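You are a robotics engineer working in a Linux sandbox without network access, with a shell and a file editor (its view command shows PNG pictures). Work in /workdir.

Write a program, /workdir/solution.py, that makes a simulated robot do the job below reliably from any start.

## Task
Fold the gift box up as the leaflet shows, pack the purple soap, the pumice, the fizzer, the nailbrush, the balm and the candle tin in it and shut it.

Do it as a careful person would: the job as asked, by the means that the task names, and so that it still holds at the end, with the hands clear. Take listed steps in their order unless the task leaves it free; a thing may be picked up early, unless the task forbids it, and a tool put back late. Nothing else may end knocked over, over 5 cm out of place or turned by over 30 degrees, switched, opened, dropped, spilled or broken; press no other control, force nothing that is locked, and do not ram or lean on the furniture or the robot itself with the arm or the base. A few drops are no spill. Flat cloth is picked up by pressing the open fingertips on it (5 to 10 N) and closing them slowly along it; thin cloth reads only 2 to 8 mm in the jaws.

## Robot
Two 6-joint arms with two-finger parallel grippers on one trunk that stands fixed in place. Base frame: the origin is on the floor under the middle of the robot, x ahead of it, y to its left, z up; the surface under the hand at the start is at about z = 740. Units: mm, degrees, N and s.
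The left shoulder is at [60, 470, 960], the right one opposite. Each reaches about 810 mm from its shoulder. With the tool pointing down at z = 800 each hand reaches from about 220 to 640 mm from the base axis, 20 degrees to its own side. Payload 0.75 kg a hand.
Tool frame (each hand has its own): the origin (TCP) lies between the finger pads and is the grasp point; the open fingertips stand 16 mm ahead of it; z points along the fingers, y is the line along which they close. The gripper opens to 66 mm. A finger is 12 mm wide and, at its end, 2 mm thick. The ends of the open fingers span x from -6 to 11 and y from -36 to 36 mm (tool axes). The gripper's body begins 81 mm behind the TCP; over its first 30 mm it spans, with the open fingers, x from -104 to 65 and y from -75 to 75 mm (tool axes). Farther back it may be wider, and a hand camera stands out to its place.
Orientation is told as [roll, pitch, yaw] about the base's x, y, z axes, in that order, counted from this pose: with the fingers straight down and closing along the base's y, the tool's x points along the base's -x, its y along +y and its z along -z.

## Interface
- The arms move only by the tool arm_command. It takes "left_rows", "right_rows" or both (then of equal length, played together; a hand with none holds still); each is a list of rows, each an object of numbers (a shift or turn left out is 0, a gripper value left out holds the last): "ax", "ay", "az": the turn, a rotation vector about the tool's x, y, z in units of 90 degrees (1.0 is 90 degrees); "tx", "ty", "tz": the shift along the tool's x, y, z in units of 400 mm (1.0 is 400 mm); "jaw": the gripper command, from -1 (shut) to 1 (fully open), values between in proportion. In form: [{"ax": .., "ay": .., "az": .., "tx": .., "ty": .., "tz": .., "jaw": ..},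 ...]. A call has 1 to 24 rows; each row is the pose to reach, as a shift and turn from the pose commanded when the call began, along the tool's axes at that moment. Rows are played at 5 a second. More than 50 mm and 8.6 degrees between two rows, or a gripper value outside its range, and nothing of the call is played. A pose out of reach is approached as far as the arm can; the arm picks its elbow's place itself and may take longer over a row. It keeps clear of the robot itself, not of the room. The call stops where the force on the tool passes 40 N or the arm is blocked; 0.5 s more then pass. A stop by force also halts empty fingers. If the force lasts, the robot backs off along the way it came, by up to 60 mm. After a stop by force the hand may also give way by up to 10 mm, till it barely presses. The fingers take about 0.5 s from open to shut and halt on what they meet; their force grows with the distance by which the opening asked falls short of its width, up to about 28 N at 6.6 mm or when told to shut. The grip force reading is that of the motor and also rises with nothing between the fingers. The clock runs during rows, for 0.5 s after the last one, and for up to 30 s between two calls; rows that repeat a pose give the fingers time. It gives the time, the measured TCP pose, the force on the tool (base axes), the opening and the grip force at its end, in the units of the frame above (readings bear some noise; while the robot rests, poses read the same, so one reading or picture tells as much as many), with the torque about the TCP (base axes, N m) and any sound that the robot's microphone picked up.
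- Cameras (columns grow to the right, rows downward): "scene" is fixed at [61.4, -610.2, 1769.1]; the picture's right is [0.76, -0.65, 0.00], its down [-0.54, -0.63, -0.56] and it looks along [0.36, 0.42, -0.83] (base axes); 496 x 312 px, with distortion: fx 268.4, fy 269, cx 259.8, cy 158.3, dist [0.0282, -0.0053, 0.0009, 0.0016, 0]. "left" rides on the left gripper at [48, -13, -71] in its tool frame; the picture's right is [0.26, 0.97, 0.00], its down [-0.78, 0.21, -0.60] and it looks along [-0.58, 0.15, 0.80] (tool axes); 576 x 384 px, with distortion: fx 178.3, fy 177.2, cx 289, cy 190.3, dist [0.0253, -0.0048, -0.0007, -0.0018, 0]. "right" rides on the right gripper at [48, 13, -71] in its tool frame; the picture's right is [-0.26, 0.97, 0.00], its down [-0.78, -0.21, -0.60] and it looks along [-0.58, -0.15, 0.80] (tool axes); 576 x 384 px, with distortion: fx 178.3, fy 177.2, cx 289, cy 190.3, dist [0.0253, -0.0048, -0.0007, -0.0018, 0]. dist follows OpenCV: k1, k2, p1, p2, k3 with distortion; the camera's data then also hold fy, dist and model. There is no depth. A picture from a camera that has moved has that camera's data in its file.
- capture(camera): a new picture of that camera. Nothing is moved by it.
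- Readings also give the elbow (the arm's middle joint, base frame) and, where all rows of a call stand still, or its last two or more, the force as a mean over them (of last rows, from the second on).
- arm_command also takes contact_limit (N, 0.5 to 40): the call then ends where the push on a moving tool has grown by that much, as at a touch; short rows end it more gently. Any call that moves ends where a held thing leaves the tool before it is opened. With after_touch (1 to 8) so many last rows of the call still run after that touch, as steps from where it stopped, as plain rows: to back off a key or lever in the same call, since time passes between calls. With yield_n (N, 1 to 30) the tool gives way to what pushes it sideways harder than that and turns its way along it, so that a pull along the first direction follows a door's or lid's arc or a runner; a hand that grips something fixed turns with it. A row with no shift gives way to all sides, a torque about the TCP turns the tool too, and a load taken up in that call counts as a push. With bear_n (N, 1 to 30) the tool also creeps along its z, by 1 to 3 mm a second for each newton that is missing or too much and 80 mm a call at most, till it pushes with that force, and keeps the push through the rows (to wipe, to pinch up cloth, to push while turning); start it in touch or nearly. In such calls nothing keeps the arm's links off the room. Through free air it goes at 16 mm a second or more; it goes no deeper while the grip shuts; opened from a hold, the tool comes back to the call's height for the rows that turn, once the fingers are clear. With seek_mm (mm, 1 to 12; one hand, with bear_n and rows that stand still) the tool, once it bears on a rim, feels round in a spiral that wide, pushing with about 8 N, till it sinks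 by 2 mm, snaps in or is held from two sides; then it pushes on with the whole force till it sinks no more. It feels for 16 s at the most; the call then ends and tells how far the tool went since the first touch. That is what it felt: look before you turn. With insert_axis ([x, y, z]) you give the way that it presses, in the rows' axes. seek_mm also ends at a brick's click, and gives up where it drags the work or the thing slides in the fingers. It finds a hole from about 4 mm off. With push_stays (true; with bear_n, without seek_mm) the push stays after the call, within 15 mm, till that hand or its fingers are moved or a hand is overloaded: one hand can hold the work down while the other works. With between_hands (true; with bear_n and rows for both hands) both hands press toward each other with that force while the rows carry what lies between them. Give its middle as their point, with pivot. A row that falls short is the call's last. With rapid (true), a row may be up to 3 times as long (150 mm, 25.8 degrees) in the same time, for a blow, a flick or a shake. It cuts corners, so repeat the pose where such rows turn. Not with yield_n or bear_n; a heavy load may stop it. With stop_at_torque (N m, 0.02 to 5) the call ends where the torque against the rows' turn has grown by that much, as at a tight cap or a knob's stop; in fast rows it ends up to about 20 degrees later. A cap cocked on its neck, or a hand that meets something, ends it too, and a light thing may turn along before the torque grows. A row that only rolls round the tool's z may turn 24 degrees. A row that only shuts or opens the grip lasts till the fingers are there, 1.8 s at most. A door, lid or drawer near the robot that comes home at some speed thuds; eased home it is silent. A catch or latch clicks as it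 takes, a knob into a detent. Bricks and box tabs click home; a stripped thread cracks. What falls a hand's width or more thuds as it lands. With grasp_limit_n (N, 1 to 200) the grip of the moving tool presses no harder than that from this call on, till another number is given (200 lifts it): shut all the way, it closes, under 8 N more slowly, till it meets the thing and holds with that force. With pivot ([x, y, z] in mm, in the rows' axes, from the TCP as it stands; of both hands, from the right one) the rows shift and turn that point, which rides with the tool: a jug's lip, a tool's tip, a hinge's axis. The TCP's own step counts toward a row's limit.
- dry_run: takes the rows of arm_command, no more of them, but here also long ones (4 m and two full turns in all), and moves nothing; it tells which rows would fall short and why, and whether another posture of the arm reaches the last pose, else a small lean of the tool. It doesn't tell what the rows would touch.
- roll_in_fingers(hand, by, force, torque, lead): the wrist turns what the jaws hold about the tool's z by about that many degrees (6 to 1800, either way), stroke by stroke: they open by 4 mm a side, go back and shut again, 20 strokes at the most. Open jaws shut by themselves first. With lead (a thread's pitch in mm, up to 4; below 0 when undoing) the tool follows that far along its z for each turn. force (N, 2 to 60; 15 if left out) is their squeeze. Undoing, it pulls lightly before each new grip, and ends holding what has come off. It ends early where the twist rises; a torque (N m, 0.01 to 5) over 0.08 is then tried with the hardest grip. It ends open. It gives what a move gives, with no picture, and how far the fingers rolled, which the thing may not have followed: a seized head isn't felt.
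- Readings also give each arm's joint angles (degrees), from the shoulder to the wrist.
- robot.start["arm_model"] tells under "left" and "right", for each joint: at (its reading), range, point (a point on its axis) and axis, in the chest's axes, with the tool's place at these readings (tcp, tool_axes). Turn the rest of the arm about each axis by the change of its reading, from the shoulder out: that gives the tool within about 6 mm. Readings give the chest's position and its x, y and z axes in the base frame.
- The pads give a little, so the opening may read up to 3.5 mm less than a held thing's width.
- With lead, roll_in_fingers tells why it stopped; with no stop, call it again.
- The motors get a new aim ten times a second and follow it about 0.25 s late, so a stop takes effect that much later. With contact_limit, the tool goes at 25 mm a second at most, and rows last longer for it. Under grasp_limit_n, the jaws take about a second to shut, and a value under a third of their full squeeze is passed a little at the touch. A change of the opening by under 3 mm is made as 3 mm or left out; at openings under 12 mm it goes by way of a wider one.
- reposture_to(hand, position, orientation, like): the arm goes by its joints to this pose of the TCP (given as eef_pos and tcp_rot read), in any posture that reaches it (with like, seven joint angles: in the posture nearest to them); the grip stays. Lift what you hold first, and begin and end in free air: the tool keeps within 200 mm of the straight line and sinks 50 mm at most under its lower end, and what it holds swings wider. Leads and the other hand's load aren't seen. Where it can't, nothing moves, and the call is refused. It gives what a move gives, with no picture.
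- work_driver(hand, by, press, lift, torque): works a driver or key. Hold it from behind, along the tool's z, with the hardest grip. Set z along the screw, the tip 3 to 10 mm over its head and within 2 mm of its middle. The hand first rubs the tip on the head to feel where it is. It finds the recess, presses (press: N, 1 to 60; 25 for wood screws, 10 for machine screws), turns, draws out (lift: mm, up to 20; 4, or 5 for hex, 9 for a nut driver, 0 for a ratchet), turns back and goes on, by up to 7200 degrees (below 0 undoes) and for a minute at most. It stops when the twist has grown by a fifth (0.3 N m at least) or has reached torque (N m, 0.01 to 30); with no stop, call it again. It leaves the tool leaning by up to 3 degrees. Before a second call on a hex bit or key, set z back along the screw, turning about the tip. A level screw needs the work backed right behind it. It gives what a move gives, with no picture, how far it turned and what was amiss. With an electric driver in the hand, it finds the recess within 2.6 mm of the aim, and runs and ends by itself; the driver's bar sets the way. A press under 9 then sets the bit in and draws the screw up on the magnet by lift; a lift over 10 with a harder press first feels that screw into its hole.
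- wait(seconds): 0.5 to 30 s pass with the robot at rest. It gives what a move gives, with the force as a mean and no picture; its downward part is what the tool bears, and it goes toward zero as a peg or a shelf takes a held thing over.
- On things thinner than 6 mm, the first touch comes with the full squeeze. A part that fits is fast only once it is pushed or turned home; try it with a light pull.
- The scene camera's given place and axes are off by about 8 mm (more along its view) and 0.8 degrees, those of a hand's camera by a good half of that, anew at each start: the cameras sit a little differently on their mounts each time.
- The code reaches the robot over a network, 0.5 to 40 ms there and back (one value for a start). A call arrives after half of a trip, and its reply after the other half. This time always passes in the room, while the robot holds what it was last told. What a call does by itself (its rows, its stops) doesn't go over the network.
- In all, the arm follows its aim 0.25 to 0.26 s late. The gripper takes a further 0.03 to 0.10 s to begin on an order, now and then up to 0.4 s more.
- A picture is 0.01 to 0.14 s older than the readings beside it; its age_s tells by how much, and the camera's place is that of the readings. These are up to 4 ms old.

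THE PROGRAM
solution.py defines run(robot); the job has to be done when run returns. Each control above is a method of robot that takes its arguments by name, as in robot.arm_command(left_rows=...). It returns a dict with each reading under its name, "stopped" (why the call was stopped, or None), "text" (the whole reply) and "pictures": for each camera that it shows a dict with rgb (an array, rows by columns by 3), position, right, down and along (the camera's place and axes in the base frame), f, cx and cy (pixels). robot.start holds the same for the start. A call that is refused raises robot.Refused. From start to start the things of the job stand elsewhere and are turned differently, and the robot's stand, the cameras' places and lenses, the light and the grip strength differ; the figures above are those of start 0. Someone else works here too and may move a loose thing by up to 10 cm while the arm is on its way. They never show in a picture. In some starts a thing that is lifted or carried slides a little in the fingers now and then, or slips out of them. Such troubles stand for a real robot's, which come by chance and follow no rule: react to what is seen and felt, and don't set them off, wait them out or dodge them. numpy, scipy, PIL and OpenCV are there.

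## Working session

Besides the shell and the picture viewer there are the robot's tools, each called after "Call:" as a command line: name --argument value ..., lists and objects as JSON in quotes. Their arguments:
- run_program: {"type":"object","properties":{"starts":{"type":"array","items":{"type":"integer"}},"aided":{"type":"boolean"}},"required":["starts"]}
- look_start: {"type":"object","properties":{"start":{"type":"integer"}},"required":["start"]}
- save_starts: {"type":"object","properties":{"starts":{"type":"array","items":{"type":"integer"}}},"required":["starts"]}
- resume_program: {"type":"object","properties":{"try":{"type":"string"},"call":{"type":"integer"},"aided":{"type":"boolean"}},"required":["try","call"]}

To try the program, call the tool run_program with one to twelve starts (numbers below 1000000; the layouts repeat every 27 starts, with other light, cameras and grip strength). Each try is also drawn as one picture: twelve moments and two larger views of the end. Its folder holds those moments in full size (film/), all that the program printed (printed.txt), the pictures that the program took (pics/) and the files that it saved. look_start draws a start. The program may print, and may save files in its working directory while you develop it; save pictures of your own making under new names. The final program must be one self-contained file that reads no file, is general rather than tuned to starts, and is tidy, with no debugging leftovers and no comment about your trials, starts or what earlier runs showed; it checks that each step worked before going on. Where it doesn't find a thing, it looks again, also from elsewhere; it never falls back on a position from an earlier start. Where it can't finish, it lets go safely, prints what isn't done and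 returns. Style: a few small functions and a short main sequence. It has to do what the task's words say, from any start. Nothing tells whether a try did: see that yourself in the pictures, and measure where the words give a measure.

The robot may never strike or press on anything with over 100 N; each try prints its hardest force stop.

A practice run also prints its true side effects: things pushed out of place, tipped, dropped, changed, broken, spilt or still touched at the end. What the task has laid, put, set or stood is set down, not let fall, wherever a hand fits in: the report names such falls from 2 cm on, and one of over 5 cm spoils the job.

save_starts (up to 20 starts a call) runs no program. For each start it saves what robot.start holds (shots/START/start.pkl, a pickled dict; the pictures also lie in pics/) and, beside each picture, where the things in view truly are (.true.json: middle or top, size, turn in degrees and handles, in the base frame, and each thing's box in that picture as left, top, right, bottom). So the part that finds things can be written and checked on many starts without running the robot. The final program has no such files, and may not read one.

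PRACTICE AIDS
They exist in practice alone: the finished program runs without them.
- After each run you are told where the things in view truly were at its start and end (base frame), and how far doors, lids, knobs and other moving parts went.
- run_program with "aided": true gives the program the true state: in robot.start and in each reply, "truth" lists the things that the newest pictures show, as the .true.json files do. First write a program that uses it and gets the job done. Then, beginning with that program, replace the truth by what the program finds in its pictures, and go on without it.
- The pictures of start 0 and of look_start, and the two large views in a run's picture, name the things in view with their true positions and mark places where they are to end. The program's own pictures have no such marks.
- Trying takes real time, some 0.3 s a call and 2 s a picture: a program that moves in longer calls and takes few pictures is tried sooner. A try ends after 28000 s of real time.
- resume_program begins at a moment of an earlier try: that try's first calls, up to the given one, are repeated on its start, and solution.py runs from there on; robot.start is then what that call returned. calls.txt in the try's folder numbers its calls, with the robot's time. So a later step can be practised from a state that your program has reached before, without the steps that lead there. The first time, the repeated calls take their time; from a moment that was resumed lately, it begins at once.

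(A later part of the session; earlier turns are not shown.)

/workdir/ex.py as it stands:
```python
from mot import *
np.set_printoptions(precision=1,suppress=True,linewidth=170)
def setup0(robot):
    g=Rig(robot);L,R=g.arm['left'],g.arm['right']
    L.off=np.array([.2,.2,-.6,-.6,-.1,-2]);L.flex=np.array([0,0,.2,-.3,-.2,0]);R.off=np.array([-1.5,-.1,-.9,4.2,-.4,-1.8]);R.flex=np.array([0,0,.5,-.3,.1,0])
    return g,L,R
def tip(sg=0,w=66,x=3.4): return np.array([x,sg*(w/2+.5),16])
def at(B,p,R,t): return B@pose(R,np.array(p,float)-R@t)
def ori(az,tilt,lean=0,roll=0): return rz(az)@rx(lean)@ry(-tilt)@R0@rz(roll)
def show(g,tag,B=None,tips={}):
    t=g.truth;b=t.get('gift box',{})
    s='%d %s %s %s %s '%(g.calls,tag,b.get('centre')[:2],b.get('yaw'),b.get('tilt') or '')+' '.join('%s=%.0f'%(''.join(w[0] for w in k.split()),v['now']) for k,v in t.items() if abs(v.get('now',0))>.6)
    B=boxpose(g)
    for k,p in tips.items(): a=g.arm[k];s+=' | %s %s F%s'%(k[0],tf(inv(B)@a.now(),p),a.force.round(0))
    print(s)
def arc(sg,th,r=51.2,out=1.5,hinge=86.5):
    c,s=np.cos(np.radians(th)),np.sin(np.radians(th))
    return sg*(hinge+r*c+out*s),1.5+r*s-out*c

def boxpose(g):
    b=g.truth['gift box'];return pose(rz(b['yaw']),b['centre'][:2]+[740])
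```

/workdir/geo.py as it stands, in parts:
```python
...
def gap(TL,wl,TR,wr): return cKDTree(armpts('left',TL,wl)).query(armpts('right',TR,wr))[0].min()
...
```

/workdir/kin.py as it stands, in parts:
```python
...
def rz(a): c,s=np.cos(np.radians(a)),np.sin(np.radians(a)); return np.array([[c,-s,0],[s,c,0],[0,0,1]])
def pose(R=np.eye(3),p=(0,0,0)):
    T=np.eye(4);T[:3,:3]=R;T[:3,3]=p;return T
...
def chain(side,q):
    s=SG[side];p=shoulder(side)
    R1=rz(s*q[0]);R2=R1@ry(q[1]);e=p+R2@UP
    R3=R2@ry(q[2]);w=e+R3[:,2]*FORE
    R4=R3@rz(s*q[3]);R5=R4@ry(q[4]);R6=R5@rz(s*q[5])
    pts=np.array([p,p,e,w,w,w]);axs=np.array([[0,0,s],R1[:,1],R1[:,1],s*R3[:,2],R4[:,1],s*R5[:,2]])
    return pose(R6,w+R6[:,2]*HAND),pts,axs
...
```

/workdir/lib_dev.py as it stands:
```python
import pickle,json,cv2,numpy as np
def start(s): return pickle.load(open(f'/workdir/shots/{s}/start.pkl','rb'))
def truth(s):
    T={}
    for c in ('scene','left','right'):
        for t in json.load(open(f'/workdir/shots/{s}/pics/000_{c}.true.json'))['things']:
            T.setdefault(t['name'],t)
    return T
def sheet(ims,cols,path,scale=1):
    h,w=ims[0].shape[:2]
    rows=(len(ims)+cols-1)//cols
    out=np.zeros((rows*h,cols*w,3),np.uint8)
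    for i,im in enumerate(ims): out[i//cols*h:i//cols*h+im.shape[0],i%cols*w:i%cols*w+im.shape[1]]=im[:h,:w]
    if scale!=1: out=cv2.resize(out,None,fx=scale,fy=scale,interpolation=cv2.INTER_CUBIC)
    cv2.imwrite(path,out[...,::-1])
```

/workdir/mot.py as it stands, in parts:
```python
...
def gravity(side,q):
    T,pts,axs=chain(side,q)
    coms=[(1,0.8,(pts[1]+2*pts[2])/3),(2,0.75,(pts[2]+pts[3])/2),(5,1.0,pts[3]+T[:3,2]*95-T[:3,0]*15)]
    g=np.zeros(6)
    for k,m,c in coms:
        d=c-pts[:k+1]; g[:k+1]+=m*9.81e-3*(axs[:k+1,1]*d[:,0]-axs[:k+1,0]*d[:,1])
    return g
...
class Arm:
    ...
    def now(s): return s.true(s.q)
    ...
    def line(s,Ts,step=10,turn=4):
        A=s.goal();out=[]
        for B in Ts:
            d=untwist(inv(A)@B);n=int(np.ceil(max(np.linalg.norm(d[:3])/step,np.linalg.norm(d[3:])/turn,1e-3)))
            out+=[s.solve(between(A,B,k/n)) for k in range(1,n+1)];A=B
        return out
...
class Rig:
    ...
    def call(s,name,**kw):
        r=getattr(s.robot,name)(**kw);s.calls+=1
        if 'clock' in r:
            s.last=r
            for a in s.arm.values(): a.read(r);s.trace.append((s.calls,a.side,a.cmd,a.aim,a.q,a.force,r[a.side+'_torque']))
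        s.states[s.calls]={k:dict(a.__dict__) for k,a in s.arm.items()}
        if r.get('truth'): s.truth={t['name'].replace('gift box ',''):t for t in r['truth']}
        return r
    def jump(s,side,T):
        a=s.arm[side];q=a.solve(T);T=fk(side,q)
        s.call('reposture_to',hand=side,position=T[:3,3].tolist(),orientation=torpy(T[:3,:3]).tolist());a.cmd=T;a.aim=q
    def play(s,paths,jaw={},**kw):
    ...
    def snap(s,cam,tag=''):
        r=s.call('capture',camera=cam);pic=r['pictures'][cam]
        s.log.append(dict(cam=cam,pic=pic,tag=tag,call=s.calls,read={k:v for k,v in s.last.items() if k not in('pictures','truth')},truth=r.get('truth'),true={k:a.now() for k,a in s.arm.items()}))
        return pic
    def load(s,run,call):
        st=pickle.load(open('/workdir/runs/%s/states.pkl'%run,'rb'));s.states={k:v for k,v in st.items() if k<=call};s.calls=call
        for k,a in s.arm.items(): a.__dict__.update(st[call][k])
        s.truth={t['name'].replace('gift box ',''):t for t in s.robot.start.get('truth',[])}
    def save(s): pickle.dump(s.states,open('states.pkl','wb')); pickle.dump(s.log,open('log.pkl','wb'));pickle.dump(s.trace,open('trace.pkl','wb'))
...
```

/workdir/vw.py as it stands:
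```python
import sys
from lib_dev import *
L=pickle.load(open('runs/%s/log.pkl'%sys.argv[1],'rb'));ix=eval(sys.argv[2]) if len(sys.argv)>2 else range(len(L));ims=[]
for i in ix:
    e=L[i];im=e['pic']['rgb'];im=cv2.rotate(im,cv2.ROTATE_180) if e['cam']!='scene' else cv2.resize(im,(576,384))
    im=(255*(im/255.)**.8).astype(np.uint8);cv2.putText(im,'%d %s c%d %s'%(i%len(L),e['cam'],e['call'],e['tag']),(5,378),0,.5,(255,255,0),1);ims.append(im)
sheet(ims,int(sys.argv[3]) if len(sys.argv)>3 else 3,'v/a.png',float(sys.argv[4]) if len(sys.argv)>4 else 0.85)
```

View /workdir/start0/pics/000_scene.png

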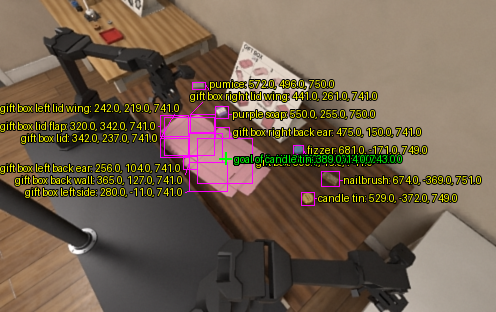

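```bash
cd /workdir; ls runs runs/010_start0 runs/010_start0/*/ ; cat runs/010_start0/printed.txt; python3 -c "
from lib_dev import *
T=truth(0)
for k,v in T.items(): print(v)
"; python3 vw.py 010_start0
```

```text
runs:
003_start9
004_start0
005_start0
005_start23
006_start0
006_start5
007_start0
008_start0
009_start0
010_start0

runs/010_start0:
calls.txt
film
film.png
log.pkl
pics
printed.txt
solution.py
states.pkl
trace.pkl

runs/010_start0/film/:
00_0s.png
01_0s.png
02_8s.png
03_8s.png
04_14s.png
05_14s.png
06_19s.png
07_19s.png
08_31s.png
09_31s.png
10_31s.png
11_31s.png

runs/010_start0/pics/:
000_left.json
000_left.png
000_right.json
000_right.png
000_scene.json
000_scene.png
005_right.json
005_right.png
012_right.json
012_right.png
021_right.json
021_right.png
024_right.json
024_right.png
025_left.json
025_left.png
4 above [393.0, 8.0] 12.0   | l [-0.4 51.3  1.5] F[-5.  6. 14.] | r [-147.6  -24.7   19.8] F[0. 0. 1.]
5 z [393.0, 8.0] 12.0   | l [-0.1 51.   1.4] F[-5.  6. 14.] | r [-145.6  -29.3   -0.7] F[-1. -2.  8.]
6 u-137 [393.0, 8.0] 12.0   | l [ 0.  50.7  1.4] F[-6.  5. 12.] | r [-142.4  -28.    -0.8] F[-6. -7.  7.]
7 u-133 [393.0, 8.0] 12.0   | l [-0.3 50.5  1.4] F[-4.  5. 13.] | r [-139.4  -27.1   -1.1] F[-6. -6.  6.]
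8 u-130 [393.0, 8.0] 12.0   | l [-0.  50.5  1.4] F[-4.  4. 11.] | r [-137.7  -27.1   -1.3] F[ -9. -10.  11.]
9 u-127 [394.0, 8.0] 12.0   | l [-0.3 50.7  1.4] F[-3.  4. 12.] | r [-138.2  -26.    -1.3] F[ -8. -10.  10.]
11 th2 [394.0, 8.0] 12.0   | l [-0.3 50.6  1.5] F[-4.  4. 10.] | r [-137.9  -27.    -0.7] F[ 0.  4. -5.]
12 th4 [394.0, 8.0] 12.0  ls=2 | l [-0.2 50.5  1.5] F[-3.  3. 10.] | r [-137.8  -27.5    0.5] F[ 0.  3. -6.]
13 th6 [395.0, 8.0] 12.0  ls=2 | l [-1.1 50.5  1.5] F[-2.  3. 11.] | r [-138.5  -27.3    1.2] F[-0.  3. -7.]
14 th10 [395.0, 8.0] 12.0  ls=1 | l [-0.8 50.5  1.5] F[-3.  2. 10.] | r [-129.7  -29.8    7.2] F[-0.  0. -4.]
15 th15 [395.0, 8.0] 12.0  ls=1 | l [-0.8 50.5  1.5] F[-4.  5. 10.] | r [-128.8  -29.7   10.6] F[-0. -0. -5.]
16 th20 [395.0, 8.0] 12.0  ls=1 | l [-0.6 50.3  1.5] F[-4.  4. 10.] | r [-128.2  -29.9   13.3] F[-0.  0. -4.]
17 th30 [395.0, 8.0] 12.0  ls=1 | l [-0.6 50.3  1.5] F[-2.  3. 10.] | r [-125.8  -29.8   20.1] F[-1. -1. -4.]
19 wait [395.0, 7.0] 12.0  ls=1 | l [-0.3 50.9  1.5] F[-2.  3. 10.] | r [-123.3  -27.3   23.6] F[ 1.  1. -2.]
{'name': 'gift box', 'centre': [390.0, 13.0, 741.0], 'size': [173.0, 183.0, 3.0], 'yaw': 12.0, 'tilt': 0, 'foot_top_z': [740.0, 743.0], 'box': [197, 138, 252, 183]}
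{'name': 'purple soap', 'centre': [550.0, 255.0, 750.0], 'size': [62.0, 44.0, 20.0], 'yaw': 81.0, 'tilt': 0, 'foot_top_z': [740.0, 760.0], 'box': [215, 106, 228, 118]}
{'name': 'gift box inside', 'top': [389.0, 14.0, 743.0], 'size': [146.0, 146.0], 'yaw': 12.0}
{'name': 'pumice', 'centre': [572.0, 496.0, 750.0], 'size': [66.0, 42.0, 21.0], 'yaw': 145.0, 'tilt': 0, 'foot_top_z': [740.0, 761.0], 'box': [192, 82, 205, 89]}
{'name': 'fizzer', 'centre': [681.0, -171.0, 749.0], 'size': [44.0, 44.0, 19.0], 'yaw': 29.0, 'tilt': 0, 'foot_top_z': [740.0, 759.0], 'box': [293, 145, 303, 154]}
{'name': 'nailbrush', 'centre': [674.0, -369.0, 751.0], 'size': [72.0, 30.0, 23.0], 'yaw': 100.0, 'tilt': 0, 'foot_top_z': [740.0, 763.0], 'box': [321, 171, 339, 186]}
{'name': 'balm', 'centre': [423.0, 543.0, 749.0], 'size': [40.0, 40.0, 19.0], 'yaw': 128.0, 'tilt': 0, 'foot_top_z': [740.0, 759.0]}
{'name': 'candle tin', 'centre': [529.0, -372.0, 749.0], 'size': [50.0, 50.0, 19.0], 'yaw': -107.0, 'tilt': 0, 'foot_top_z': [740.0, 759.0], 'box': [301, 192, 314, 205]}
{'name': 'gift box left back ear', 'centre': [256.0, 104.0, 741.0], 'handles': [[261.0, 127.0, 741.0]], 'moves': 'turns', 'axis': [0.98, 0.21, 0.0], 'pivot': [261.0, 75.0, 741.0], 'now': 0.0, 'shut_open': [90.0, 0.0], 'box': [183, 156, 197, 169]}
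{'name': 'gift box back wall', 'centre': [365.0, 127.0, 741.0], 'moves': 'turns', 'axis': [0.98, 0.21, 0.0], 'pivot': [371.0, 102.0, 741.0], 'now': -0.0, 'shut_open': [90.0, 0.0], 'box': [189, 133, 222, 162]}
{'name': 'gift box left lid wing', 'centre': [242.0, 219.0, 741.0], 'handles': [[225.0, 227.0, 741.0]], 'moves': 'turns', 'axis': [-0.21, 0.98, 0.0], 'pivot': [262.0, 220.0, 741.0], 'now': 0.0, 'shut_open': [90.0, 0.0], 'box': [160, 138, 188, 157]}
{'name': 'gift box left side', 'centre': [280.0, -11.0, 741.0], 'moves': 'turns', 'axis': [-0.21, 0.98, 0.0], 'pivot': [305.0, -5.0, 741.0], 'now': 0.0, 'shut_open': [90.0, 0.0], 'box': [189, 162, 227, 191]}
{'name': 'gift box lid', 'centre': [342.0, 237.0, 741.0], 'moves': 'turns', 'axis': [0.98, 0.21, 0.0], 'pivot': [360.0, 152.0, 741.0], 'now': 0.0, 'shut_open': [90.0, 0.0], 'box': [164, 117, 214, 155]}
{'name': 'gift box right back ear', 'centre': [475.0, 150.0, 741.0], 'handles': [[466.0, 171.0, 741.0]], 'moves': 'turns', 'axis': [0.98, 0.21, 0.0], 'pivot': [482.0, 122.0, 741.0], 'now': 0.0, 'shut_open': [90.0, 0.0], 'box': [215, 127, 229, 138]}
{'name': 'gift box right lid wing', 'centre': [441.0, 261.0, 741.0], 'handles': [[454.0, 276.0, 741.0]], 'moves': 'turns', 'axis': [0.21, -0.98, 0.0], 'pivot': [422.0, 254.0, 741.0], 'now': 0.0, 'shut_open': [90.0, 0.0], 'box': [190, 114, 215, 132]}
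{'name': 'gift box lid flap', 'centre': [320.0, 342.0, 741.0], 'handles': [[317.0, 356.0, 741.0]], 'moves': 'turns', 'axis': [0.98, 0.21, 0.0], 'pivot': [324.0, 321.0, 741.0], 'now': 0.0, 'shut_open': [90.0, 0.0], 'box': [160, 115, 188, 136]}
```

View /workdir/v/a.png

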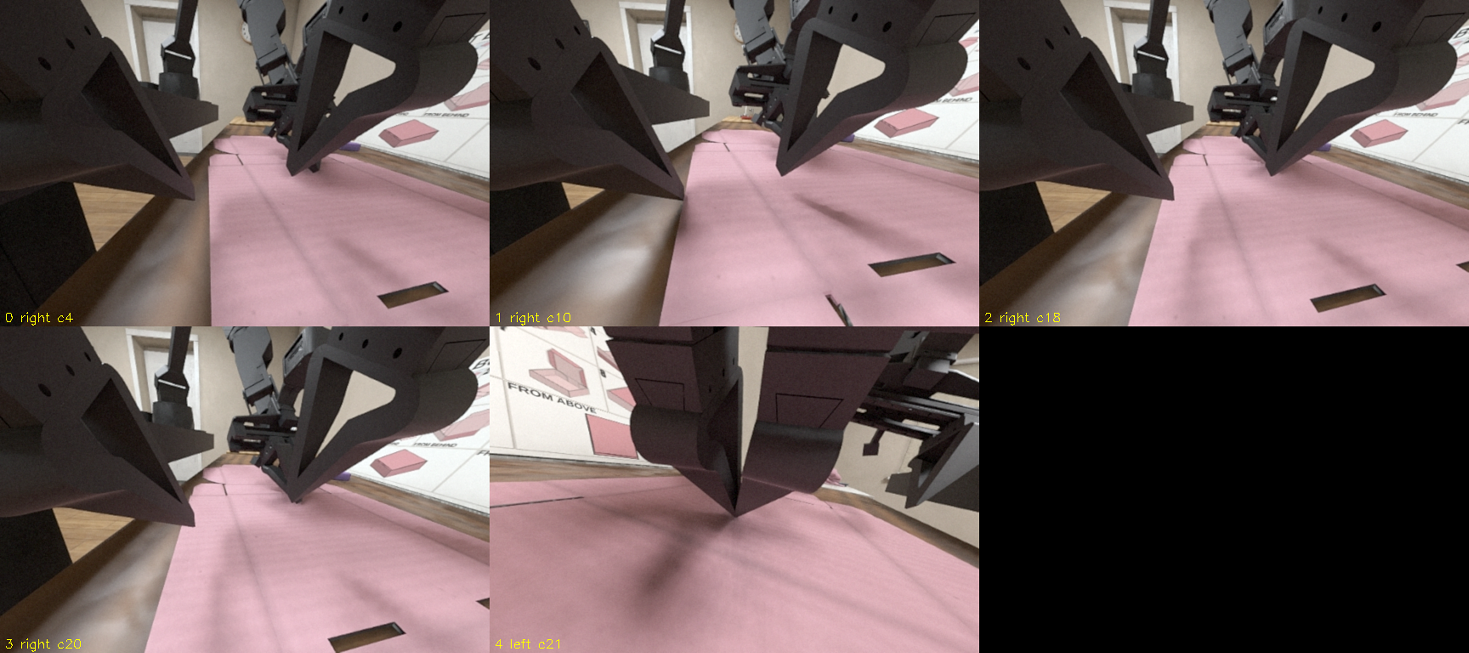

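```bash
cd /workdir; cat stiff.py; ls runs/*/trace.pkl; cat > stiff2.py <<'E'
from ex import *
import glob
np.set_printoptions(precision=2)
D=[]
for f in sorted(glob.glob('runs/*/trace.pkl')):
    for c,side,cmd,aim,q,F,M in pickle.load(open(f,'rb')):
        qc=ik(side,cmd)
        if qc is None or abs(qc-q).max()>6: continue
        T,p,a=chain(side,q);tau=np.einsum('ij,ij->i',a,np.cross((T[:3,3]-p)/1000,F)+np.array(M))
        D.append((q-qc,tau,gravity(side,q)))
D=np.array(D);print(D.shape)
for j in range(6):
    A=np.c_[D[:,0,j],D[:,2,j],np.ones(len(D))];x,*_=np.linalg.lstsq(A,D[:,1,j],rcond=None)
    print(j,x,'rms',np.std(A@x-D[:,1,j]).round(3),'tau range',D[:,1,j].min().round(2),D[:,1,j].max().round(2),'dq',D[:,0,j].min().round(2),D[:,0,j].max().round(2))
E
python3 stiff2.py
```

```text
from mot import *
import sys
np.set_printoptions(precision=2,suppress=True,linewidth=170)
D=[]
for run in sys.argv[1:]:
  for c,side,cmd,aim,q,F,M in pickle.load(open('runs/%s/trace.pkl'%run,'rb'))[6:]:
    T,p,a=chain(side,q);tau=np.cross(a,(T[:3,3]-p)/1e3)@F+a@M
    if q[4]>12: D.append((q-ik(side,cmd),tau,gravity(side,q)))
E,tau,G=map(np.array,zip(*D))
for j in range(6):
    A=np.c_[E[:,j],G[:,j]];x=np.linalg.lstsq(A,tau[:,j],rcond=None)[0];print(j,'Nm/deg',x,'res',np.std(A@x-tau[:,j]).round(2),np.std(tau[:,j]).round(2))
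runs/009_start0/trace.pkl
runs/010_start0/trace.pkl
(82, 3, 6)
0 [1.42 0.   0.01] rms 0.308 tau range -0.6 1.6 dq -0.24 1.06
1 [ 2.46 -0.85  4.36] rms 0.907 tau range -5.42 2.82 dq -0.61 2.09
2 [ 2.88  1.   -4.28] rms 0.659 tau range -1.86 3.06 dq -0.34 1.33
3 [-0.01  0.29  0.02] rms 0.104 tau range -0.28 0.18 dq -1.39 1.22
4 [ 0.7  -0.64  0.24] rms 0.44 tau range -0.99 1.75 dq -0.71 0.54
5 [-0.05 -1.73 -0.02] rms 0.04 tau range -0.09 0.14 dq -0.99 1.58
```

```bash
cd /workdir; cat > solution.py <<'E'
import sys; sys.path.insert(0,'/workdir')
from ex import *
def run(robot):
    g,L,R=setup0(robot);B=pose(rz(12),[390,13,740])
    RL=ori(-80,42);RR=ori(90,32,-20)
    tl=tip(0,0,8.4);tr=tip(1,66,8.4)
    g.jump('left',at(B,[0,50,120],RL,tl));g.jump('right',at(B,[-146,-30,100],RR,tr))
    g.play({'left':L.line([at(B,[0,50,20],RL,tl),at(B,[0,50,-14],RL,tl)]),'right':R.line([at(B,[-146,-30,20],RR,tr)])},jaw={'left':0})
    S=lambda t:show(g,t,B,{'left':tl,'right':tr});S('above')
    for over in (18,28,38):
        B=boxpose(g);W=lambda u,z:at(B,[u,-30,z],RR,tr)
        g.play({'right':R.line([W(-146,12),W(-146,-3),W(-137.7+over,-2)],4)});S('push%d'%over)
        g.play({'right':R.line([W(-137.7+over,4),W(-137.7+over,9),W(-137.7+over,14)],3)});S('up')
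        g.snap('right')
        if g.truth['left side']['now']>4: break
    B=boxpose(g)
    P=lambda th,r=40:at(B,[arc(-1,th,r)[0],-30,arc(-1,th,r)[1]],RR,tr)
    g.play({'right':R.line([W(-137.7+over,20),W(-137.7+over,26)],3)});S('up')
    g.play({'right':R.line([W(-146,20),W(-146,2)],4)});S('off');g.snap('right')
    prev=5
    for top in (30,60,90,110,130,150):
        if g.truth['left side']['now']<4: break
        g.play({'right':R.line([P(t) for t in range(prev,top+1,5)],6)});S('to%d'%top)
        g.snap('right')
        prev=max(5,top-70);g.play({'right':R.line([P(t) for t in range(top,prev-1,-10)],8)});S('back')
    g.call('wait',seconds=10);S('wait');g.snap('right');g.snap('left')
    g.save()
E
```

```text
(no output)
```

Call:
run_program --starts '[0]' --aided true

```text
start 0: the program ran to its end; ended at 46 s after 18 calls; force stops 0; side effects: gift box is still touched; picture: runs/011_start0/film.png
truly, at the start (base frame, mm): gift box middle [390.0, 13.0, 741.0], turned 12.0 degrees; purple soap middle [550.0, 255.0, 750.0], turned 81.0 degrees; gift box inside top [389.0, 14.0, 743.0], turned 12.0 degrees; pumice middle [572.0, 496.0, 750.0], turned 145.0 degrees; fizzer middle [681.0, -171.0, 749.0], turned 29.0 degrees; nailbrush middle [674.0, -369.0, 751.0], turned 100.0 degrees; balm middle [423.0, 543.0, 749.0], turned 128.0 degrees; candle tin middle [529.0, -372.0, 749.0], turned -107.0 degrees; gift box left back ear middle [256.0, 104.0, 741.0], turned to 0.0 degrees (shut 90.0, open 0.0); gift box back wall middle [365.0, 127.0, 741.0], turned to -0.0 degrees (shut 90.0, open 0.0); gift box left lid wing middle [242.0, 219.0, 741.0], turned to 0.0 degrees (shut 90.0, open 0.0); gift box left side middle [280.0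, -11.0, 741.0], turned to 0.0 degrees (shut 90.0, open 0.0); gift box lid middle [342.0, 237.0, 741.0], turned to 0.0 degrees (shut 90.0, open 0.0); gift box right back ear middle [475.0, 150.0, 741.0], turned to 0.0 degrees (shut 90.0, open 0.0); gift box right lid wing middle [441.0, 261.0, 741.0], turned to 0.0 degrees (shut 90.0, open 0.0); gift box lid flap middle [320.0, 342.0, 741.0], turned to 0.0 degrees (shut 90.0, open 0.0)
truly, at the end (base frame, mm): gift box middle [424.0, 20.0, 741.0], turned 18.0 degrees; purple soap middle [550.0, 255.0, 750.0], turned 81.0 degrees; gift box inside top [423.0, 21.0, 743.0], turned 18.0 degrees; pumice middle [572.0, 496.0, 750.0], turned 145.0 degrees; fizzer middle [681.0, -171.0, 749.0], turned 29.0 degrees; nailbrush middle [674.0, -369.0, 751.0], turned 100.0 degrees; balm middle [423.0, 543.0, 749.0], turned 128.0 degrees; candle tin middle [529.0, -372.0, 749.0], turned -107.0 degrees; gift box left side middle [317.0, -14.0, 742.0], turned to 0.2 degrees (shut 90.0, open 0.0); gift box back wall middle [388.0, 132.0, 741.0], turned to 0.1 degrees (shut 90.0, open 0.0); gift box left front ear middle [353.0, -126.0, 742.0], turned to 0.0 degrees (shut 90.0, open 0.0); gift box left back ear middle [282.0, 97.0, 742.0], turned to 0.2 degrees (shut 90.0, open 0.0); gift box right side middle [531.0, 54.0, 742.0], turned to 0.2 degrees (shut 90.0, open 0.0); gift box right back ear middle [495.0, 165.0, 742.0], turned to 0.2 degrees (shut 90.0, open 0.0); gift box front wall middle [460.0, -92.0, 742.0], turned to 0.0 degrees (shut 90.0, open 0.0); gift box wall top middle [468.0, -119.0, 742.0], turned to -0.0 degrees (shut 90.0, open 0.0)
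truly, parts that move: gift box left back ear turns from 90 (shut) to 0 (open) degrees: 0 at the start, 0 to 0.2 on the way, 0.2 at the end; gift box back wall turns from 90 (shut) to 0 (open) degrees: -0 at the start, -0 to 0.1 on the way, 0.1 at the end; gift box left lid wing turns from 90 (shut) to 0 (open) degrees: 0 at the start, 0 to 0 on the way, 0 at the end; gift box left side turns from 90 (shut) to 0 (open) degrees: 0 at the start, 0 to 7.4 on the way, 0.2 at the end; gift box lid turns from 90 (shut) to 0 (open) degrees: 0 at the start, -0.1 to 0 on the way, -0 at the end; gift box right back ear turns from 90 (shut) to 0 (open) degrees: 0 at the start, 0 to 0.2 on the way, 0.2 at the end; gift box right lid wing turns from 90 (shut) to 0 (open) degrees: 0 at the start, 0 to 0 on the way, 0 at the end; gift box lid flap turns from 90 (shut) to 0 (open) degrees: 0 at the start, 0 to 0 on the way, 0 at the end
3 above [395.0, 5.0] 12.0   | l [-0.2 51.   1.3] F[-6.  8. 19.] | r [-150.1  -19.9   20.8] F[-0.  1.  0.]
4 push18 [399.0, 6.0] 12.0   | l [-1.2 50.8  1.3] F[-3.  6. 15.] | r [-137.9  -23.6   -0.8] F[-12. -14.  15.]
5 up [400.0, 6.0] 13.0  ls=1 | l [-0.4 50.4  1.3] F[-3.  6. 15.] | r [-126.5  -30.8   13.1] F[ 2.  3. -5.]
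7 push28 [408.0, 11.0] 13.0   | l [-1.8 50.6  1.5] F[ 0.  4. 13.] | r [-138.1  -22.9   -1.1] F[-15. -16.  16.]
8 up [410.0, 11.0] 15.0   | l [-1.5 50.6  1.5] F[ 1.  3. 12.] | r [-125.   -30.9   11.8] F[ 4.  2. -5.]
10 push38 [422.0, 20.0] 16.0   | l [-5.6 49.2  1.5] F[ 3.  4. 10.] | r [-138.2  -19.6   -1.4] F[-17. -18.  18.]
11 up [425.0, 20.0] 18.0  ls=7 | l [-6.6 49.9  1.6] F[ 4.  2. 12.] | r [-138.3  -18.7    5.8] F[-2.  2. -7.]
13 up [425.0, 20.0] 18.0   | l [-6.8 49.8  1.6] F[ 3.  4. 12.] | r [-102.7  -30.5   24.2] F[ 2.  3. -4.]
14 off [424.0, 20.0] 18.0   | l [-6.2 49.5  1.5] F[ 2.  3. 12.] | r [-143.7  -29.9    3.5] F[-2. -2.  3.]
16 wait [424.0, 20.0] 18.0   | l [-6.7 49.1  1.5] F[ 2.  4. 12.] | r [-143.1  -29.4    2.8] F[-1. -2.  3.]
```

```bash
cd /workdir; python3 stiff2.py; cat > t1.py <<'E'
from ex import *
import sys
np.set_printoptions(precision=2)
for c,side,cmd,aim,q,F,M in pickle.load(open('runs/%s/trace.pkl'%sys.argv[1],'rb')):
    if side!=sys.argv[2]: continue
    qc=ik(side,cmd);T,p,a=chain(side,q);tau=np.einsum('ij,ij->i',a,np.cross((T[:3,3]-p)/1000,F)+np.array(M))
    print(c,'dq',q-qc,'tau',tau,'F',F,'M',M)
print(q,gravity(side,q))
E
python3 t1.py 011_start0 right; python3 vw.py 011_start0
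```

```text
(104, 3, 6)
0 [1.18 0.   0.05] rms 0.334 tau range -2.72 3.33 dq -2.33 2.39
1 [ 2.7  -1.13  6.33] rms 0.993 tau range -7.77 3.57 dq -1.04 2.48
2 [ 3.4   1.19 -5.15] rms 0.671 tau range -4.05 5.59 dq -0.34 2.06
3 [-0.01  0.73  0.13] rms 0.156 tau range -0.43 0.52 dq -1.39 1.47
4 [ 1.06 -0.71  0.23] rms 0.468 tau range -0.99 3.15 dq -0.71 1.22
5 [-0.04 -1.6  -0.02] rms 0.052 tau range -0.09 0.28 dq -1.34 1.58
1 dq [0. 0. 0. 0. 0. 0.] tau [-0.3  -0.11 -0.1  -0.16 -0.01 -0.01] F [-0.5 -0.7  0.3] M [0.01, -0.01, 0.01]
2 dq [ 98.62  13.01  12.88  33.15 -60.84 -42.81] tau [ 0.1  -1.18 -0.87  0.02 -0.13 -0.04] F [0.1 0.2 2.6] M [-0.06, 0.08, 0.1]
3 dq [ 0.13  0.24 -0.06  0.18 -0.19 -0.18] tau [ 0.3  -0.29 -0.33 -0.02  0.05 -0.05] F [-0.4  0.8  0.4] M [-0.05, -0.12, -0.04]
4 dq [ 1.55 -0.15  1.43 -0.74  0.3   1.1 ] tau [ 2.17 -3.19  4.11 -0.31  1.24  0.16] F [-12.1 -14.3  15.2] M [-0.49, 0.45, 0.06]
5 dq [-0.1   1.62  0.44  0.21  0.18 -0.14] tau [-0.1   1.8   0.05  0.05 -0.13  0.05] F [ 1.8  2.8 -4.9] M [0.06, 0.09, 0.01]
7 dq [ 2.08 -0.17  1.83  1.47  0.7  -0.71] tau [ 3.2  -3.14  4.96 -0.39  2.38  0.21] F [-15.  -15.7  16.1] M [-0.36, 0.73, 0.23]
8 dq [-0.01  1.78  0.62  1.14  0.03 -1.34] tau [-1.1   1.7  -0.    0.02 -0.48  0.03] F [ 3.6  1.5 -4.6] M [0.09, 0.14, 0.08]
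10 dq [ 2.39 -0.22  2.06  1.28  1.22 -0.61] tau [ 3.33 -3.62  5.59 -0.43  3.15  0.28] F [-17.2 -17.9  18.3] M [-0.62, 0.66, 0.09]
11 dq [ 2.02  2.48  0.89  1.4   0.51 -1.24] tau [ 1.71  3.57  1.9  -0.1   0.71  0.06] F [-2.3  2.4 -7. ] M [0.0, 0.22, 0.08]
13 dq [ 0.18  1.94  0.39  0.51 -0.17 -0.66] tau [ 0.29  1.74 -0.    0.03 -0.25  0.02] F [ 1.5  3.4 -4.5] M [0.01, -0.03, -0.04]
14 dq [-0.01  0.16  0.61 -0.16 -0.21  0.26] tau [ 0.35 -0.94  0.39 -0.09  0.42 -0.05] F [-1.9 -2.4  3.1] M [0.04, 0.08, 0.13]
16 dq [-0.01  0.34  0.42 -0.17 -0.22  0.27] tau [ 0.29 -0.96  0.05 -0.05  0.32 -0.05] F [-1.3 -1.5  2.7] M [0.03, 0.05, 0.1]
[  53.62   33.78  110.99   83.8    16.15 -142.77] [ 0.    7.72  2.87 -0.22 -0.25 -0.05]
```

View /workdir/v/a.png

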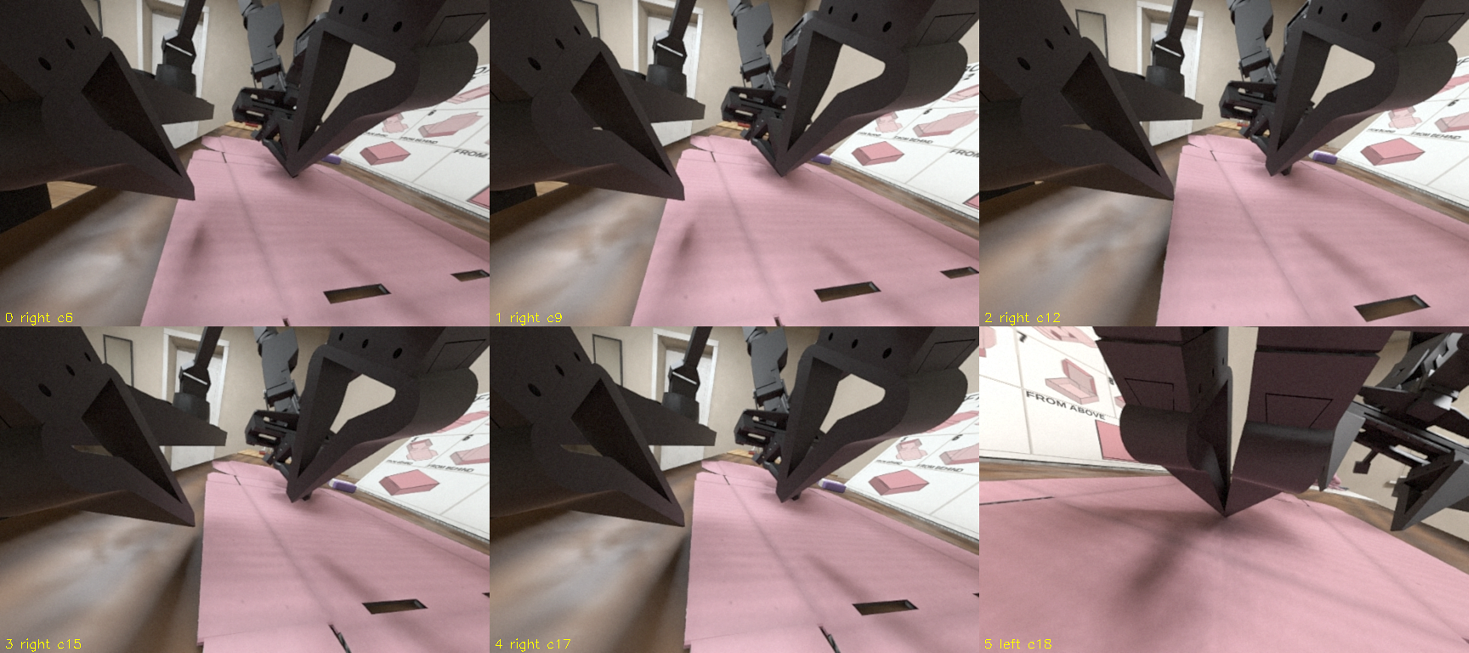

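```bash
cd /workdir; cat > solution.py <<'E'
import sys; sys.path.insert(0,'/workdir')
from ex import *
def run(robot):
    g,L,R=setup0(robot);B=pose(rz(12),[390,13,740])
    RL=ori(-70,42,0);RR=ori(90,20,-12)
    tl=tip(0,0,8.4);tr=tip(1,66,8.4)
    g.jump('left',at(B,[120,50,120],RL,tl));g.jump('right',at(B,[-150,30,100],RR,tr))
    g.play({'left':L.line([at(B,[120,50,20],RL,tl),at(B,[120,50,-12],RL,tl)]),'right':R.line([at(B,[-150,30,20],RR,tr)])},jaw={'left':0})
    g.snap('right')
    S=lambda t:show(g,t,B,{'left':tl,'right':tr});S('above')
    B=boxpose(g);over=18
    def P(th,over=over):
        r=224.2-over;c,s=np.cos(np.radians(th)),np.sin(np.radians(th))
        return at(B,[86.5-r*c,30,r*s-1],RR,tr)
    g.play({'right':R.line([P(3,-8),P(0,-8),P(0)],4)});S('push')
    for a,b in ((0,3),(3,8),(8,16),(16,26),(26,36),(36,46)):
        g.play({'right':R.line([P(t) for t in np.linspace(a,b,4)[1:]],4 if a<3 else 8)});g.snap('left');S('up%d'%b)
        if tf(inv(boxpose(g))@R.now(),tr)[2]<0: break
    g.snap('right');g.snap('scene')
    g.play({'right':R.line([P(t) for t in np.linspace(46,10,8)]+[P(10,-30)],10)});g.snap('left');S('down')
    g.play({'left':L.line([at(B,[120,50,80],RL,tl)])});g.snap('left');S('free')
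    g.call('wait',seconds=10);g.snap('left');S('wait');g.snap('right')
    g.save()
E
```

```text
(no output)
```

Call:
run_program --starts '[0]' --aided true

```text
start 0: the program ran to its end; ended at 41 s after 26 calls; force stops 0; side effects: none; picture: runs/012_start0/film.png
truly, at the start (base frame, mm): gift box middle [390.0, 13.0, 741.0], turned 12.0 degrees; purple soap middle [550.0, 255.0, 750.0], turned 81.0 degrees; gift box inside top [389.0, 14.0, 743.0], turned 12.0 degrees; pumice middle [572.0, 496.0, 750.0], turned 145.0 degrees; fizzer middle [681.0, -171.0, 749.0], turned 29.0 degrees; nailbrush middle [674.0, -369.0, 751.0], turned 100.0 degrees; balm middle [423.0, 543.0, 749.0], turned 128.0 degrees; candle tin middle [529.0, -372.0, 749.0], turned -107.0 degrees; gift box left back ear middle [256.0, 104.0, 741.0], turned to 0.0 degrees (shut 90.0, open 0.0); gift box back wall middle [365.0, 127.0, 741.0], turned to -0.0 degrees (shut 90.0, open 0.0); gift box left lid wing middle [242.0, 219.0, 741.0], turned to 0.0 degrees (shut 90.0, open 0.0); gift box left side middle [280.0, -11.0, 741.0], turned to 0.0 degrees (shut 90.0, open 0.0); gift box lid middle [342.0, 237.0, 741.0], turned to 0.0 degrees (shut 90.0, open 0.0); gift box right back ear middle [475.0, 150.0, 741.0], turned to 0.0 degrees (shut 90.0, open 0.0); gift box right lid wing middle [441.0, 261.0, 741.0], turned to 0.0 degrees (shut 90.0, open 0.0); gift box lid flap middle [320.0, 342.0, 741.0], turned to 0.0 degrees (shut 90.0, open 0.0)
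truly, at the end (base frame, mm): gift box middle [391.0, 16.0, 741.0], turned 10.0 degrees; purple soap middle [550.0, 255.0, 750.0], turned 81.0 degrees; gift box inside top [390.0, 17.0, 743.0], turned 10.0 degrees; pumice middle [572.0, 496.0, 750.0], turned 145.0 degrees; fizzer middle [681.0, -171.0, 749.0], turned 29.0 degrees; nailbrush middle [674.0, -369.0, 751.0], turned 100.0 degrees; balm middle [423.0, 543.0, 749.0], turned 128.0 degrees; candle tin middle [529.0, -372.0, 749.0], turned -107.0 degrees; gift box left side middle [280.0, -3.0, 742.0], turned to 0.5 degrees (shut 90.0, open 0.0); gift box right side middle [501.0, 34.0, 741.0], turned to -0.0 degrees (shut 90.0, open 0.0); gift box left back ear middle [261.0, 112.0, 742.0], turned to -0.0 degrees (shut 90.0, open 0.0); gift box right back ear middle [482.0, 149.0, 742.0], turned to 0.3 degrees (shut 90.0, open 0.0); gift box left front ear middle [300.0, -119.0, 742.0], turned to -0.0 degrees (shut 90.0, open 0.0); gift box back wall middle [371.0, 131.0, 742.0], turned to 0.0 degrees (shut 90.0, open 0.0); gift box right front ear middle [521.0, -82.0, 742.0], turned to 0.0 degrees (shut 90.0, open 0.0); gift box front wall middle [410.0, -100.0, 742.0], turned to 0.1 degrees (shut 90.0, open 0.0)
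truly, parts that move: gift box left back ear turns from 90 (shut) to 0 (open) degrees: 0 at the start, 0 to 0 on the way, -0 at the end; gift box back wall turns from 90 (shut) to 0 (open) degrees: -0 at the start, -0 to 3.3 on the way, 0 at the end; gift box left lid wing turns from 90 (shut) to 0 (open) degrees: 0 at the start, 0 to 0 on the way, 0 at the end; gift box left side turns from 90 (shut) to 0 (open) degrees: 0 at the start, 0 to 3.5 on the way, 0.5 at the end; gift box lid turns from 90 (shut) to 0 (open) degrees: 0 at the start, 0 to 0 on the way, 0 at the end; gift box right back ear turns from 90 (shut) to 0 (open) degrees: 0 at the start, 0 to 0.3 on the way, 0.3 at the end; gift box right lid wing turns from 90 (shut) to 0 (open) degrees: 0 at the start, 0 to 0.9 on the way, 0.8 at the end; gift box lid flap turns from 90 (shut) to 0 (open) degrees: 0 at the start, 0 to 0 on the way, 0 at the end
4 above [394.0, 9.0] 12.0   | l [121.2  50.5   0.6] F[-6.  6. 14.] | r [-154.1   35.    20. ] F[-0.  1.  2.]
5 push [396.0, 12.0] 11.0   | l [120.9  50.5   0.7] F[-1.  2. 10.] | r [-138.4   31.5   -2.1] F[-8. -9.  4.]
7 up3 [397.0, 12.0] 11.0 2 rs=2 bw=1 | l [120.4  50.9   0.7] F[-2.  3. 10.] | r [-138.7   31.1    6. ] F[-5. -1. -5.]
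9 up8 [397.0, 12.0] 11.0 6 ls=2 rs=6 bw=2 | l [120.6  50.5   0.9] F[-3.  3. 10.] | r [-137.4   31.3   23.6] F[-5. -1. -6.]
11 up16 [399.0, 13.0] 11.0 13 ls=3 rs=11 bw=3 rlw=1 | l [118.9  49.9   1.2] F[-3.  3. 13.] | r [-134.1   30.7   52.4] F[-6. -4. -4.]
13 up26 [403.0, 16.0] 10.0 21 ls=4 rs=13 bw=3 rlw=1 | l [116.2  50.2   2.7] F[ 0.  2. 12.] | r [-128.    29.8   88. ] F[-7. -4. -3.]
15 up36 [395.0, 15.0] 9.0  rlw=1 | l [124.6  53.5   0.8] F[0. 1. 9.] | r [-84.4  19.9 120.1] F[-5. -8. -0.]
17 up46 [395.0, 15.0] 9.0  rlw=1 | l [124.6  53.5   0.8] F[-0.  1.  9.] | r [-60.5  20.6 146.6] F[-5. -7. -2.]
21 down [395.0, 15.0] 9.0  rlw=1 | l [124.7  53.5   0.9] F[0. 1. 9.] | r [-166.4   16.8   43.5] F[ 3.  7. -4.]
23 free [391.0, 16.0] 10.0   | l [119.4  47.8  79.7] F[ 0. -0. -4.] | r [-162.5   17.4   43.7] F[ 3.  7. -2.]
25 wait [391.0, 16.0] 10.0   | l [120.4  45.9  84.4] F[ 2. -2. -3.] | r [-162.8   17.3   44.9] F[ 2.  4. -1.]
```

```bash
cd /workdir; cat >> ex.py <<'E'
def about(sg,hinge,th,r,out=1.5):
    return arc(sg,th,r,out,hinge)
E
cat > solution.py <<'E'
import sys; sys.path.insert(0,'/workdir')
from ex import *
def run(robot):
    g,L,R=setup0(robot);B=pose(rz(12),[390,13,740])
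    RL=ori(-90,35,0);RR=ori(0,10,15)
    tl=tip(0,0,8.4);tr=tip(-1,66,8.4)
    g.jump('left',at(B,[-60,40,120],RL,tl));g.jump('right',at(B,[-110,-156,100],RR,tr))
    g.play({'left':L.line([at(B,[-60,40,20],RL,tl),at(B,[-60,40,-12],RL,tl)]),'right':R.line([at(B,[-110,-156,20],RR,tr)])},jaw={'left':0})
    g.snap('right')
    S=lambda t:(g.snap('right',t),show(g,t,B,{'left':tl,'right':tr}));S('above')
    B=boxpose(g)
    def P(th,r,out=1.5):
        v,z=arc(-1,th,r,out,88.3);return at(B,[-110,v,z],RR,tr)
    for over in (9,14,20):
        g.play({'right':R.line([P(15,72),P(-2,68),P(-2,58-over)],4)});S('push')
        for a,b in ((0,15),(15,30),(30,50)):
            g.play({'right':R.line([P(t,58-over) for t in np.linspace(a,b,4)[1:]],4)});S('up%d'%b)
        g.play({'right':R.line([P(50,72)],6)});S('off')
        if g.truth['left front ear']['now']>8: break
    g.play({'right':R.line([P(25,72),P(1,68),P(1,46)],6)});S('under')
    prev=0
    for top in (60,90,110,130):
        g.play({'right':R.line([P(t,46) for t in range(prev,top+1,10)],6)});S('to%d'%top)
        prev=max(0,top-70);g.play({'right':R.line([P(t,46) for t in range(top,prev-1,-10)],8)});S('back')
    g.play({'right':R.line([P(t,46) for t in range(prev,top+1,10)],6)});g.call('wait',seconds=15);S('held')
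    g.play({'right':R.line([P(t,46) for t in range(top,prev-1,-10)],8)});S('back')
    g.call('wait',seconds=20);S('wait')
    g.save()
E
python3 - <<'E'
import sys;sys.path.insert(0,'/workdir')
from ex import *
B=pose(rz(12),[390,13,740]);print(ik('right',at(B,[-110,-156,0],ori(0,10,15),tip(-1))),ik('left',at(B,[-60,40,0],ori(-90,35),tip(0,0))))
print(gap(at(B,[-60,40,0],ori(-90,35),tip(0,0)),0,at(B,[-110,-58,35],ori(0,10,15),tip(-1)),66))
E
```

```text
[ 50.9  26.7 118.7  16.7  18.1  25.1] [  52.7   36.1  110.    83.6   14.3 -104.5]Traceback (most recent call last):
  File "<stdin>", line 4, in <module>
NameError: name 'gap' is not defined. Did you mean: 'map'?
```

```bash
cd /workdir; python3 - <<'E'
from ex import *
from geo import *
B=pose(rz(12),[390,13,740])
print(gap(at(B,[-60,40,0],ori(-90,35),tip(0,0)),0,at(B,[-110,-58,35],ori(0,10,15),tip(-1)),66))
E
```

```text
11.462750378496672
```

Call:
run_program --starts '[0]' --aided true

```text
start 0: the program ran to its end; ended at 99 s after 40 calls; force stops 0; side effects: gift box is still touched; picture: runs/013_start0/film.png
truly, at the start (base frame, mm): gift box middle [390.0, 13.0, 741.0], turned 12.0 degrees; purple soap middle [550.0, 255.0, 750.0], turned 81.0 degrees; gift box inside top [389.0, 14.0, 743.0], turned 12.0 degrees; pumice middle [572.0, 496.0, 750.0], turned 145.0 degrees; fizzer middle [681.0, -171.0, 749.0], turned 29.0 degrees; nailbrush middle [674.0, -369.0, 751.0], turned 100.0 degrees; balm middle [423.0, 543.0, 749.0], turned 128.0 degrees; candle tin middle [529.0, -372.0, 749.0], turned -107.0 degrees; gift box left back ear middle [256.0, 104.0, 741.0], turned to 0.0 degrees (shut 90.0, open 0.0); gift box back wall middle [365.0, 127.0, 741.0], turned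 to -0.0 degrees (shut 90.0, open 0.0); gift box left lid wing middle [242.0, 219.0, 741.0], turned to 0.0 degrees (shut 90.0, open 0.0); gift box left side middle [280.0, -11.0, 741.0], turned to 0.0 degrees (shut 90.0, open 0.0); gift box lid middle [342.0, 237.0, 741.0], turned to 0.0 degrees (shut 90.0, open 0.0); gift box right back ear middle [475.0, 150.0, 741.0], turned to 0.0 degrees (shut 90.0, open 0.0); gift box right lid wing middle [441.0, 261.0, 741.0], turned to 0.0 degrees (shut 90.0, open 0.0); gift box lid flap middle [320.0, 342.0, 741.0], turned to 0.0 degrees (shut 90.0, open 0.0)
truly, at the end (base frame, mm): gift box middle [396.0, 4.0, 741.0], turned 12.0 degrees; purple soap middle [550.0, 255.0, 750.0], turned 81.0 degrees; gift box inside top [396.0, 5.0, 743.0], turned 12.0 degrees; pumice middle [572.0, 496.0, 750.0], turned 145.0 degrees; fizzer middle [681.0, -171.0, 749.0], turned 29.0 degrees; nailbrush middle [674.0, -369.0, 751.0], turned 100.0 degrees; balm middle [423.0, 543.0, 749.0], turned 128.0 degrees; candle tin middle [529.0, -372.0, 749.0], turned -107.0 degrees; gift box left front ear middle [307.0, -113.0, 770.0], turned to 77.4 degrees (shut 90.0, open 0.0); gift box left side middle [286.0, -20.0, 742.0], turned to 0.3 degrees (shut 90.0, open 0.0); gift box left back ear middle [262.0, 94.0, 742.0], turned to 0.1 degrees (shut 90.0, open 0.0); gift box back wall middle [371.0, 118.0, 742.0], turned to 0.1 degrees (shut 90.0, open 0.0); gift box front wall middle [421.0, -111.0, 742.0], turned to 0.1 degrees (shut 90.0, open 0.0); gift box wall top middle [427.0, -139.0, 742.0], turned to -0.0 degrees (shut 90.0, open 0.0); gift box inner wall middle [433.0, -167.0, 742.0], turned to -0.0 degrees (shut 90.0, open 0.0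); gift box right side middle [506.0, 28.0, 742.0], turned to 0.0 degrees (shut 90.0, open 0.0)
truly, parts that move: gift box left back ear turns from 90 (shut) to 0 (open) degrees: 0 at the start, 0 to 0.1 on the way, 0.1 at the end; gift box back wall turns from 90 (shut) to 0 (open) degrees: -0 at the start, -0 to 0.1 on the way, 0.1 at the end; gift box left lid wing turns from 90 (shut) to 0 (open) degrees: 0 at the start, 0 to 0 on the way, 0 at the end; gift box left side turns from 90 (shut) to 0 (open) degrees: 0 at the start, 0 to 0.6 on the way, 0.3 at the end; gift box lid turns from 90 (shut) to 0 (open) degrees: 0 at the start, 0 to 0 on the way, 0 at the end; gift box right back ear turns from 90 (shut) to 0 (open) degrees: 0 at the start, 0 to 0.1 on the way, 0.1 at the end; gift box right lid wing turns from 90 (shut) to 0 (open) degrees: 0 at the start, 0 to 0 on the way, 0 at the end; gift box lid flap turns from 90 (shut) to 0 (open) degrees: 0 at the start, 0 to 0 on the way, 0 at the end
5 above [394.0, 6.0] 12.0   | l [-60.1  41.1   1.2] F[-6. 10. 19.] | r [-112.8 -147.9   20.4] F[0. 1. 2.]
7 push [394.0, 6.0] 12.0   | l [-59.8  40.6   1. ] F[-5.  9. 19.] | r [-106.4 -147.3   -0.8] F[ -5. -13.  12.]
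9 up15 [394.0, 5.0] 12.0  lfe=12 | l [-59.7  41.5   1.2] F[-6. 10. 19.] | r [-106.6 -145.3   10.8] F[ 1. -6. -5.]
11 up30 [394.0, 5.0] 12.0  lfe=24 | l [-59.4  41.4   1.2] F[-6. 10. 19.] | r [-106.8 -141.8   23.2] F[ 1. -6. -2.]
13 up50 [395.0, 5.0] 12.0  lfe=42 | l [-60.3  41.5   1.2] F[-6.  9. 19.] | r [-107.5 -132.    38.6] F[ -2. -10.   1.]
15 off [395.0, 5.0] 12.0  lfe=18 | l [-60.3  41.3   1.3] F[-5.  7. 17.] | r [-111.3 -133.2   55.8] F[ 3.  4. -3.]
17 under [395.0, 5.0] 12.0  lfe=21 | l [-60.2  41.    1.3] F[-4.  7. 16.] | r [-110.7 -136.5    1.2] F[-4. -5.  0.]
19 to60 [395.0, 5.0] 12.0  lfe=63 | l [-60.3  41.    0.9] F[-4.  6. 17.] | r [-110.5 -113.4   40.1] F[-0. -3. -5.]
21 back [395.0, 5.0] 12.0  lfe=30 | l [-60.2  40.6   1. ] F[-3.  5. 16.] | r [-110.  -133.6    1. ] F[-0.  0.  2.]
23 to90 [395.0, 4.0] 12.0  lfe=89 | l [-59.9  41.4   1. ] F[-4.  5. 16.] | r [-110.5  -90.5   46.7] F[-3. -6.  1.]
25 back [395.0, 4.0] 12.0  lfe=44 | l [-59.8  41.1   1.1] F[-3.  6. 15.] | r [-110. -129.   17.] F[1. 2. 2.]
27 to110 [395.0, 4.0] 12.0  lfe=109 | l [-59.8  41.    1.3] F[-4.  5. 15.] | r [-110.2  -73.9   45.4] F[-2. -7.  2.]
29 back [395.0, 4.0] 12.0  lfe=55 | l [-59.7  40.9   1.3] F[-4.  4. 15.] | r [-110.5 -120.5   31. ] F[0. 2. 2.]
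31 to130 [396.0, 4.0] 12.0  lfe=128 | l [-60.6  41.1   1.3] F[-3.  4. 15.] | r [-110.9  -59.9   37.6] F[-2. -5.  2.]
33 back [396.0, 4.0] 12.0  lfe=67 | l [-60.6  41.    1.3] F[-2.  3. 14.] | r [-111.2 -109.    41.2] F[ 4.  6. -3.]
36 held [396.0, 4.0] 12.0  lfe=131 | l [-60.5  41.    1.1] F[-2.  3. 14.] | r [-109.5  -57.1   37.9] F[-1. -3.  1.]
38 back [396.0, 4.0] 12.0  lfe=77 | l [-60.5  41.    1.1] F[-2.  4. 14.] | r [-111.6 -108.6   41.1] F[ 4.  6. -2.]
40 wait [396.0, 4.0] 12.0  lfe=77 | l [-60.2  40.5   1.1] F[-2.  3. 14.] | r [-111.9 -109.4   42.7] F[ 1.  1. -2.]
```

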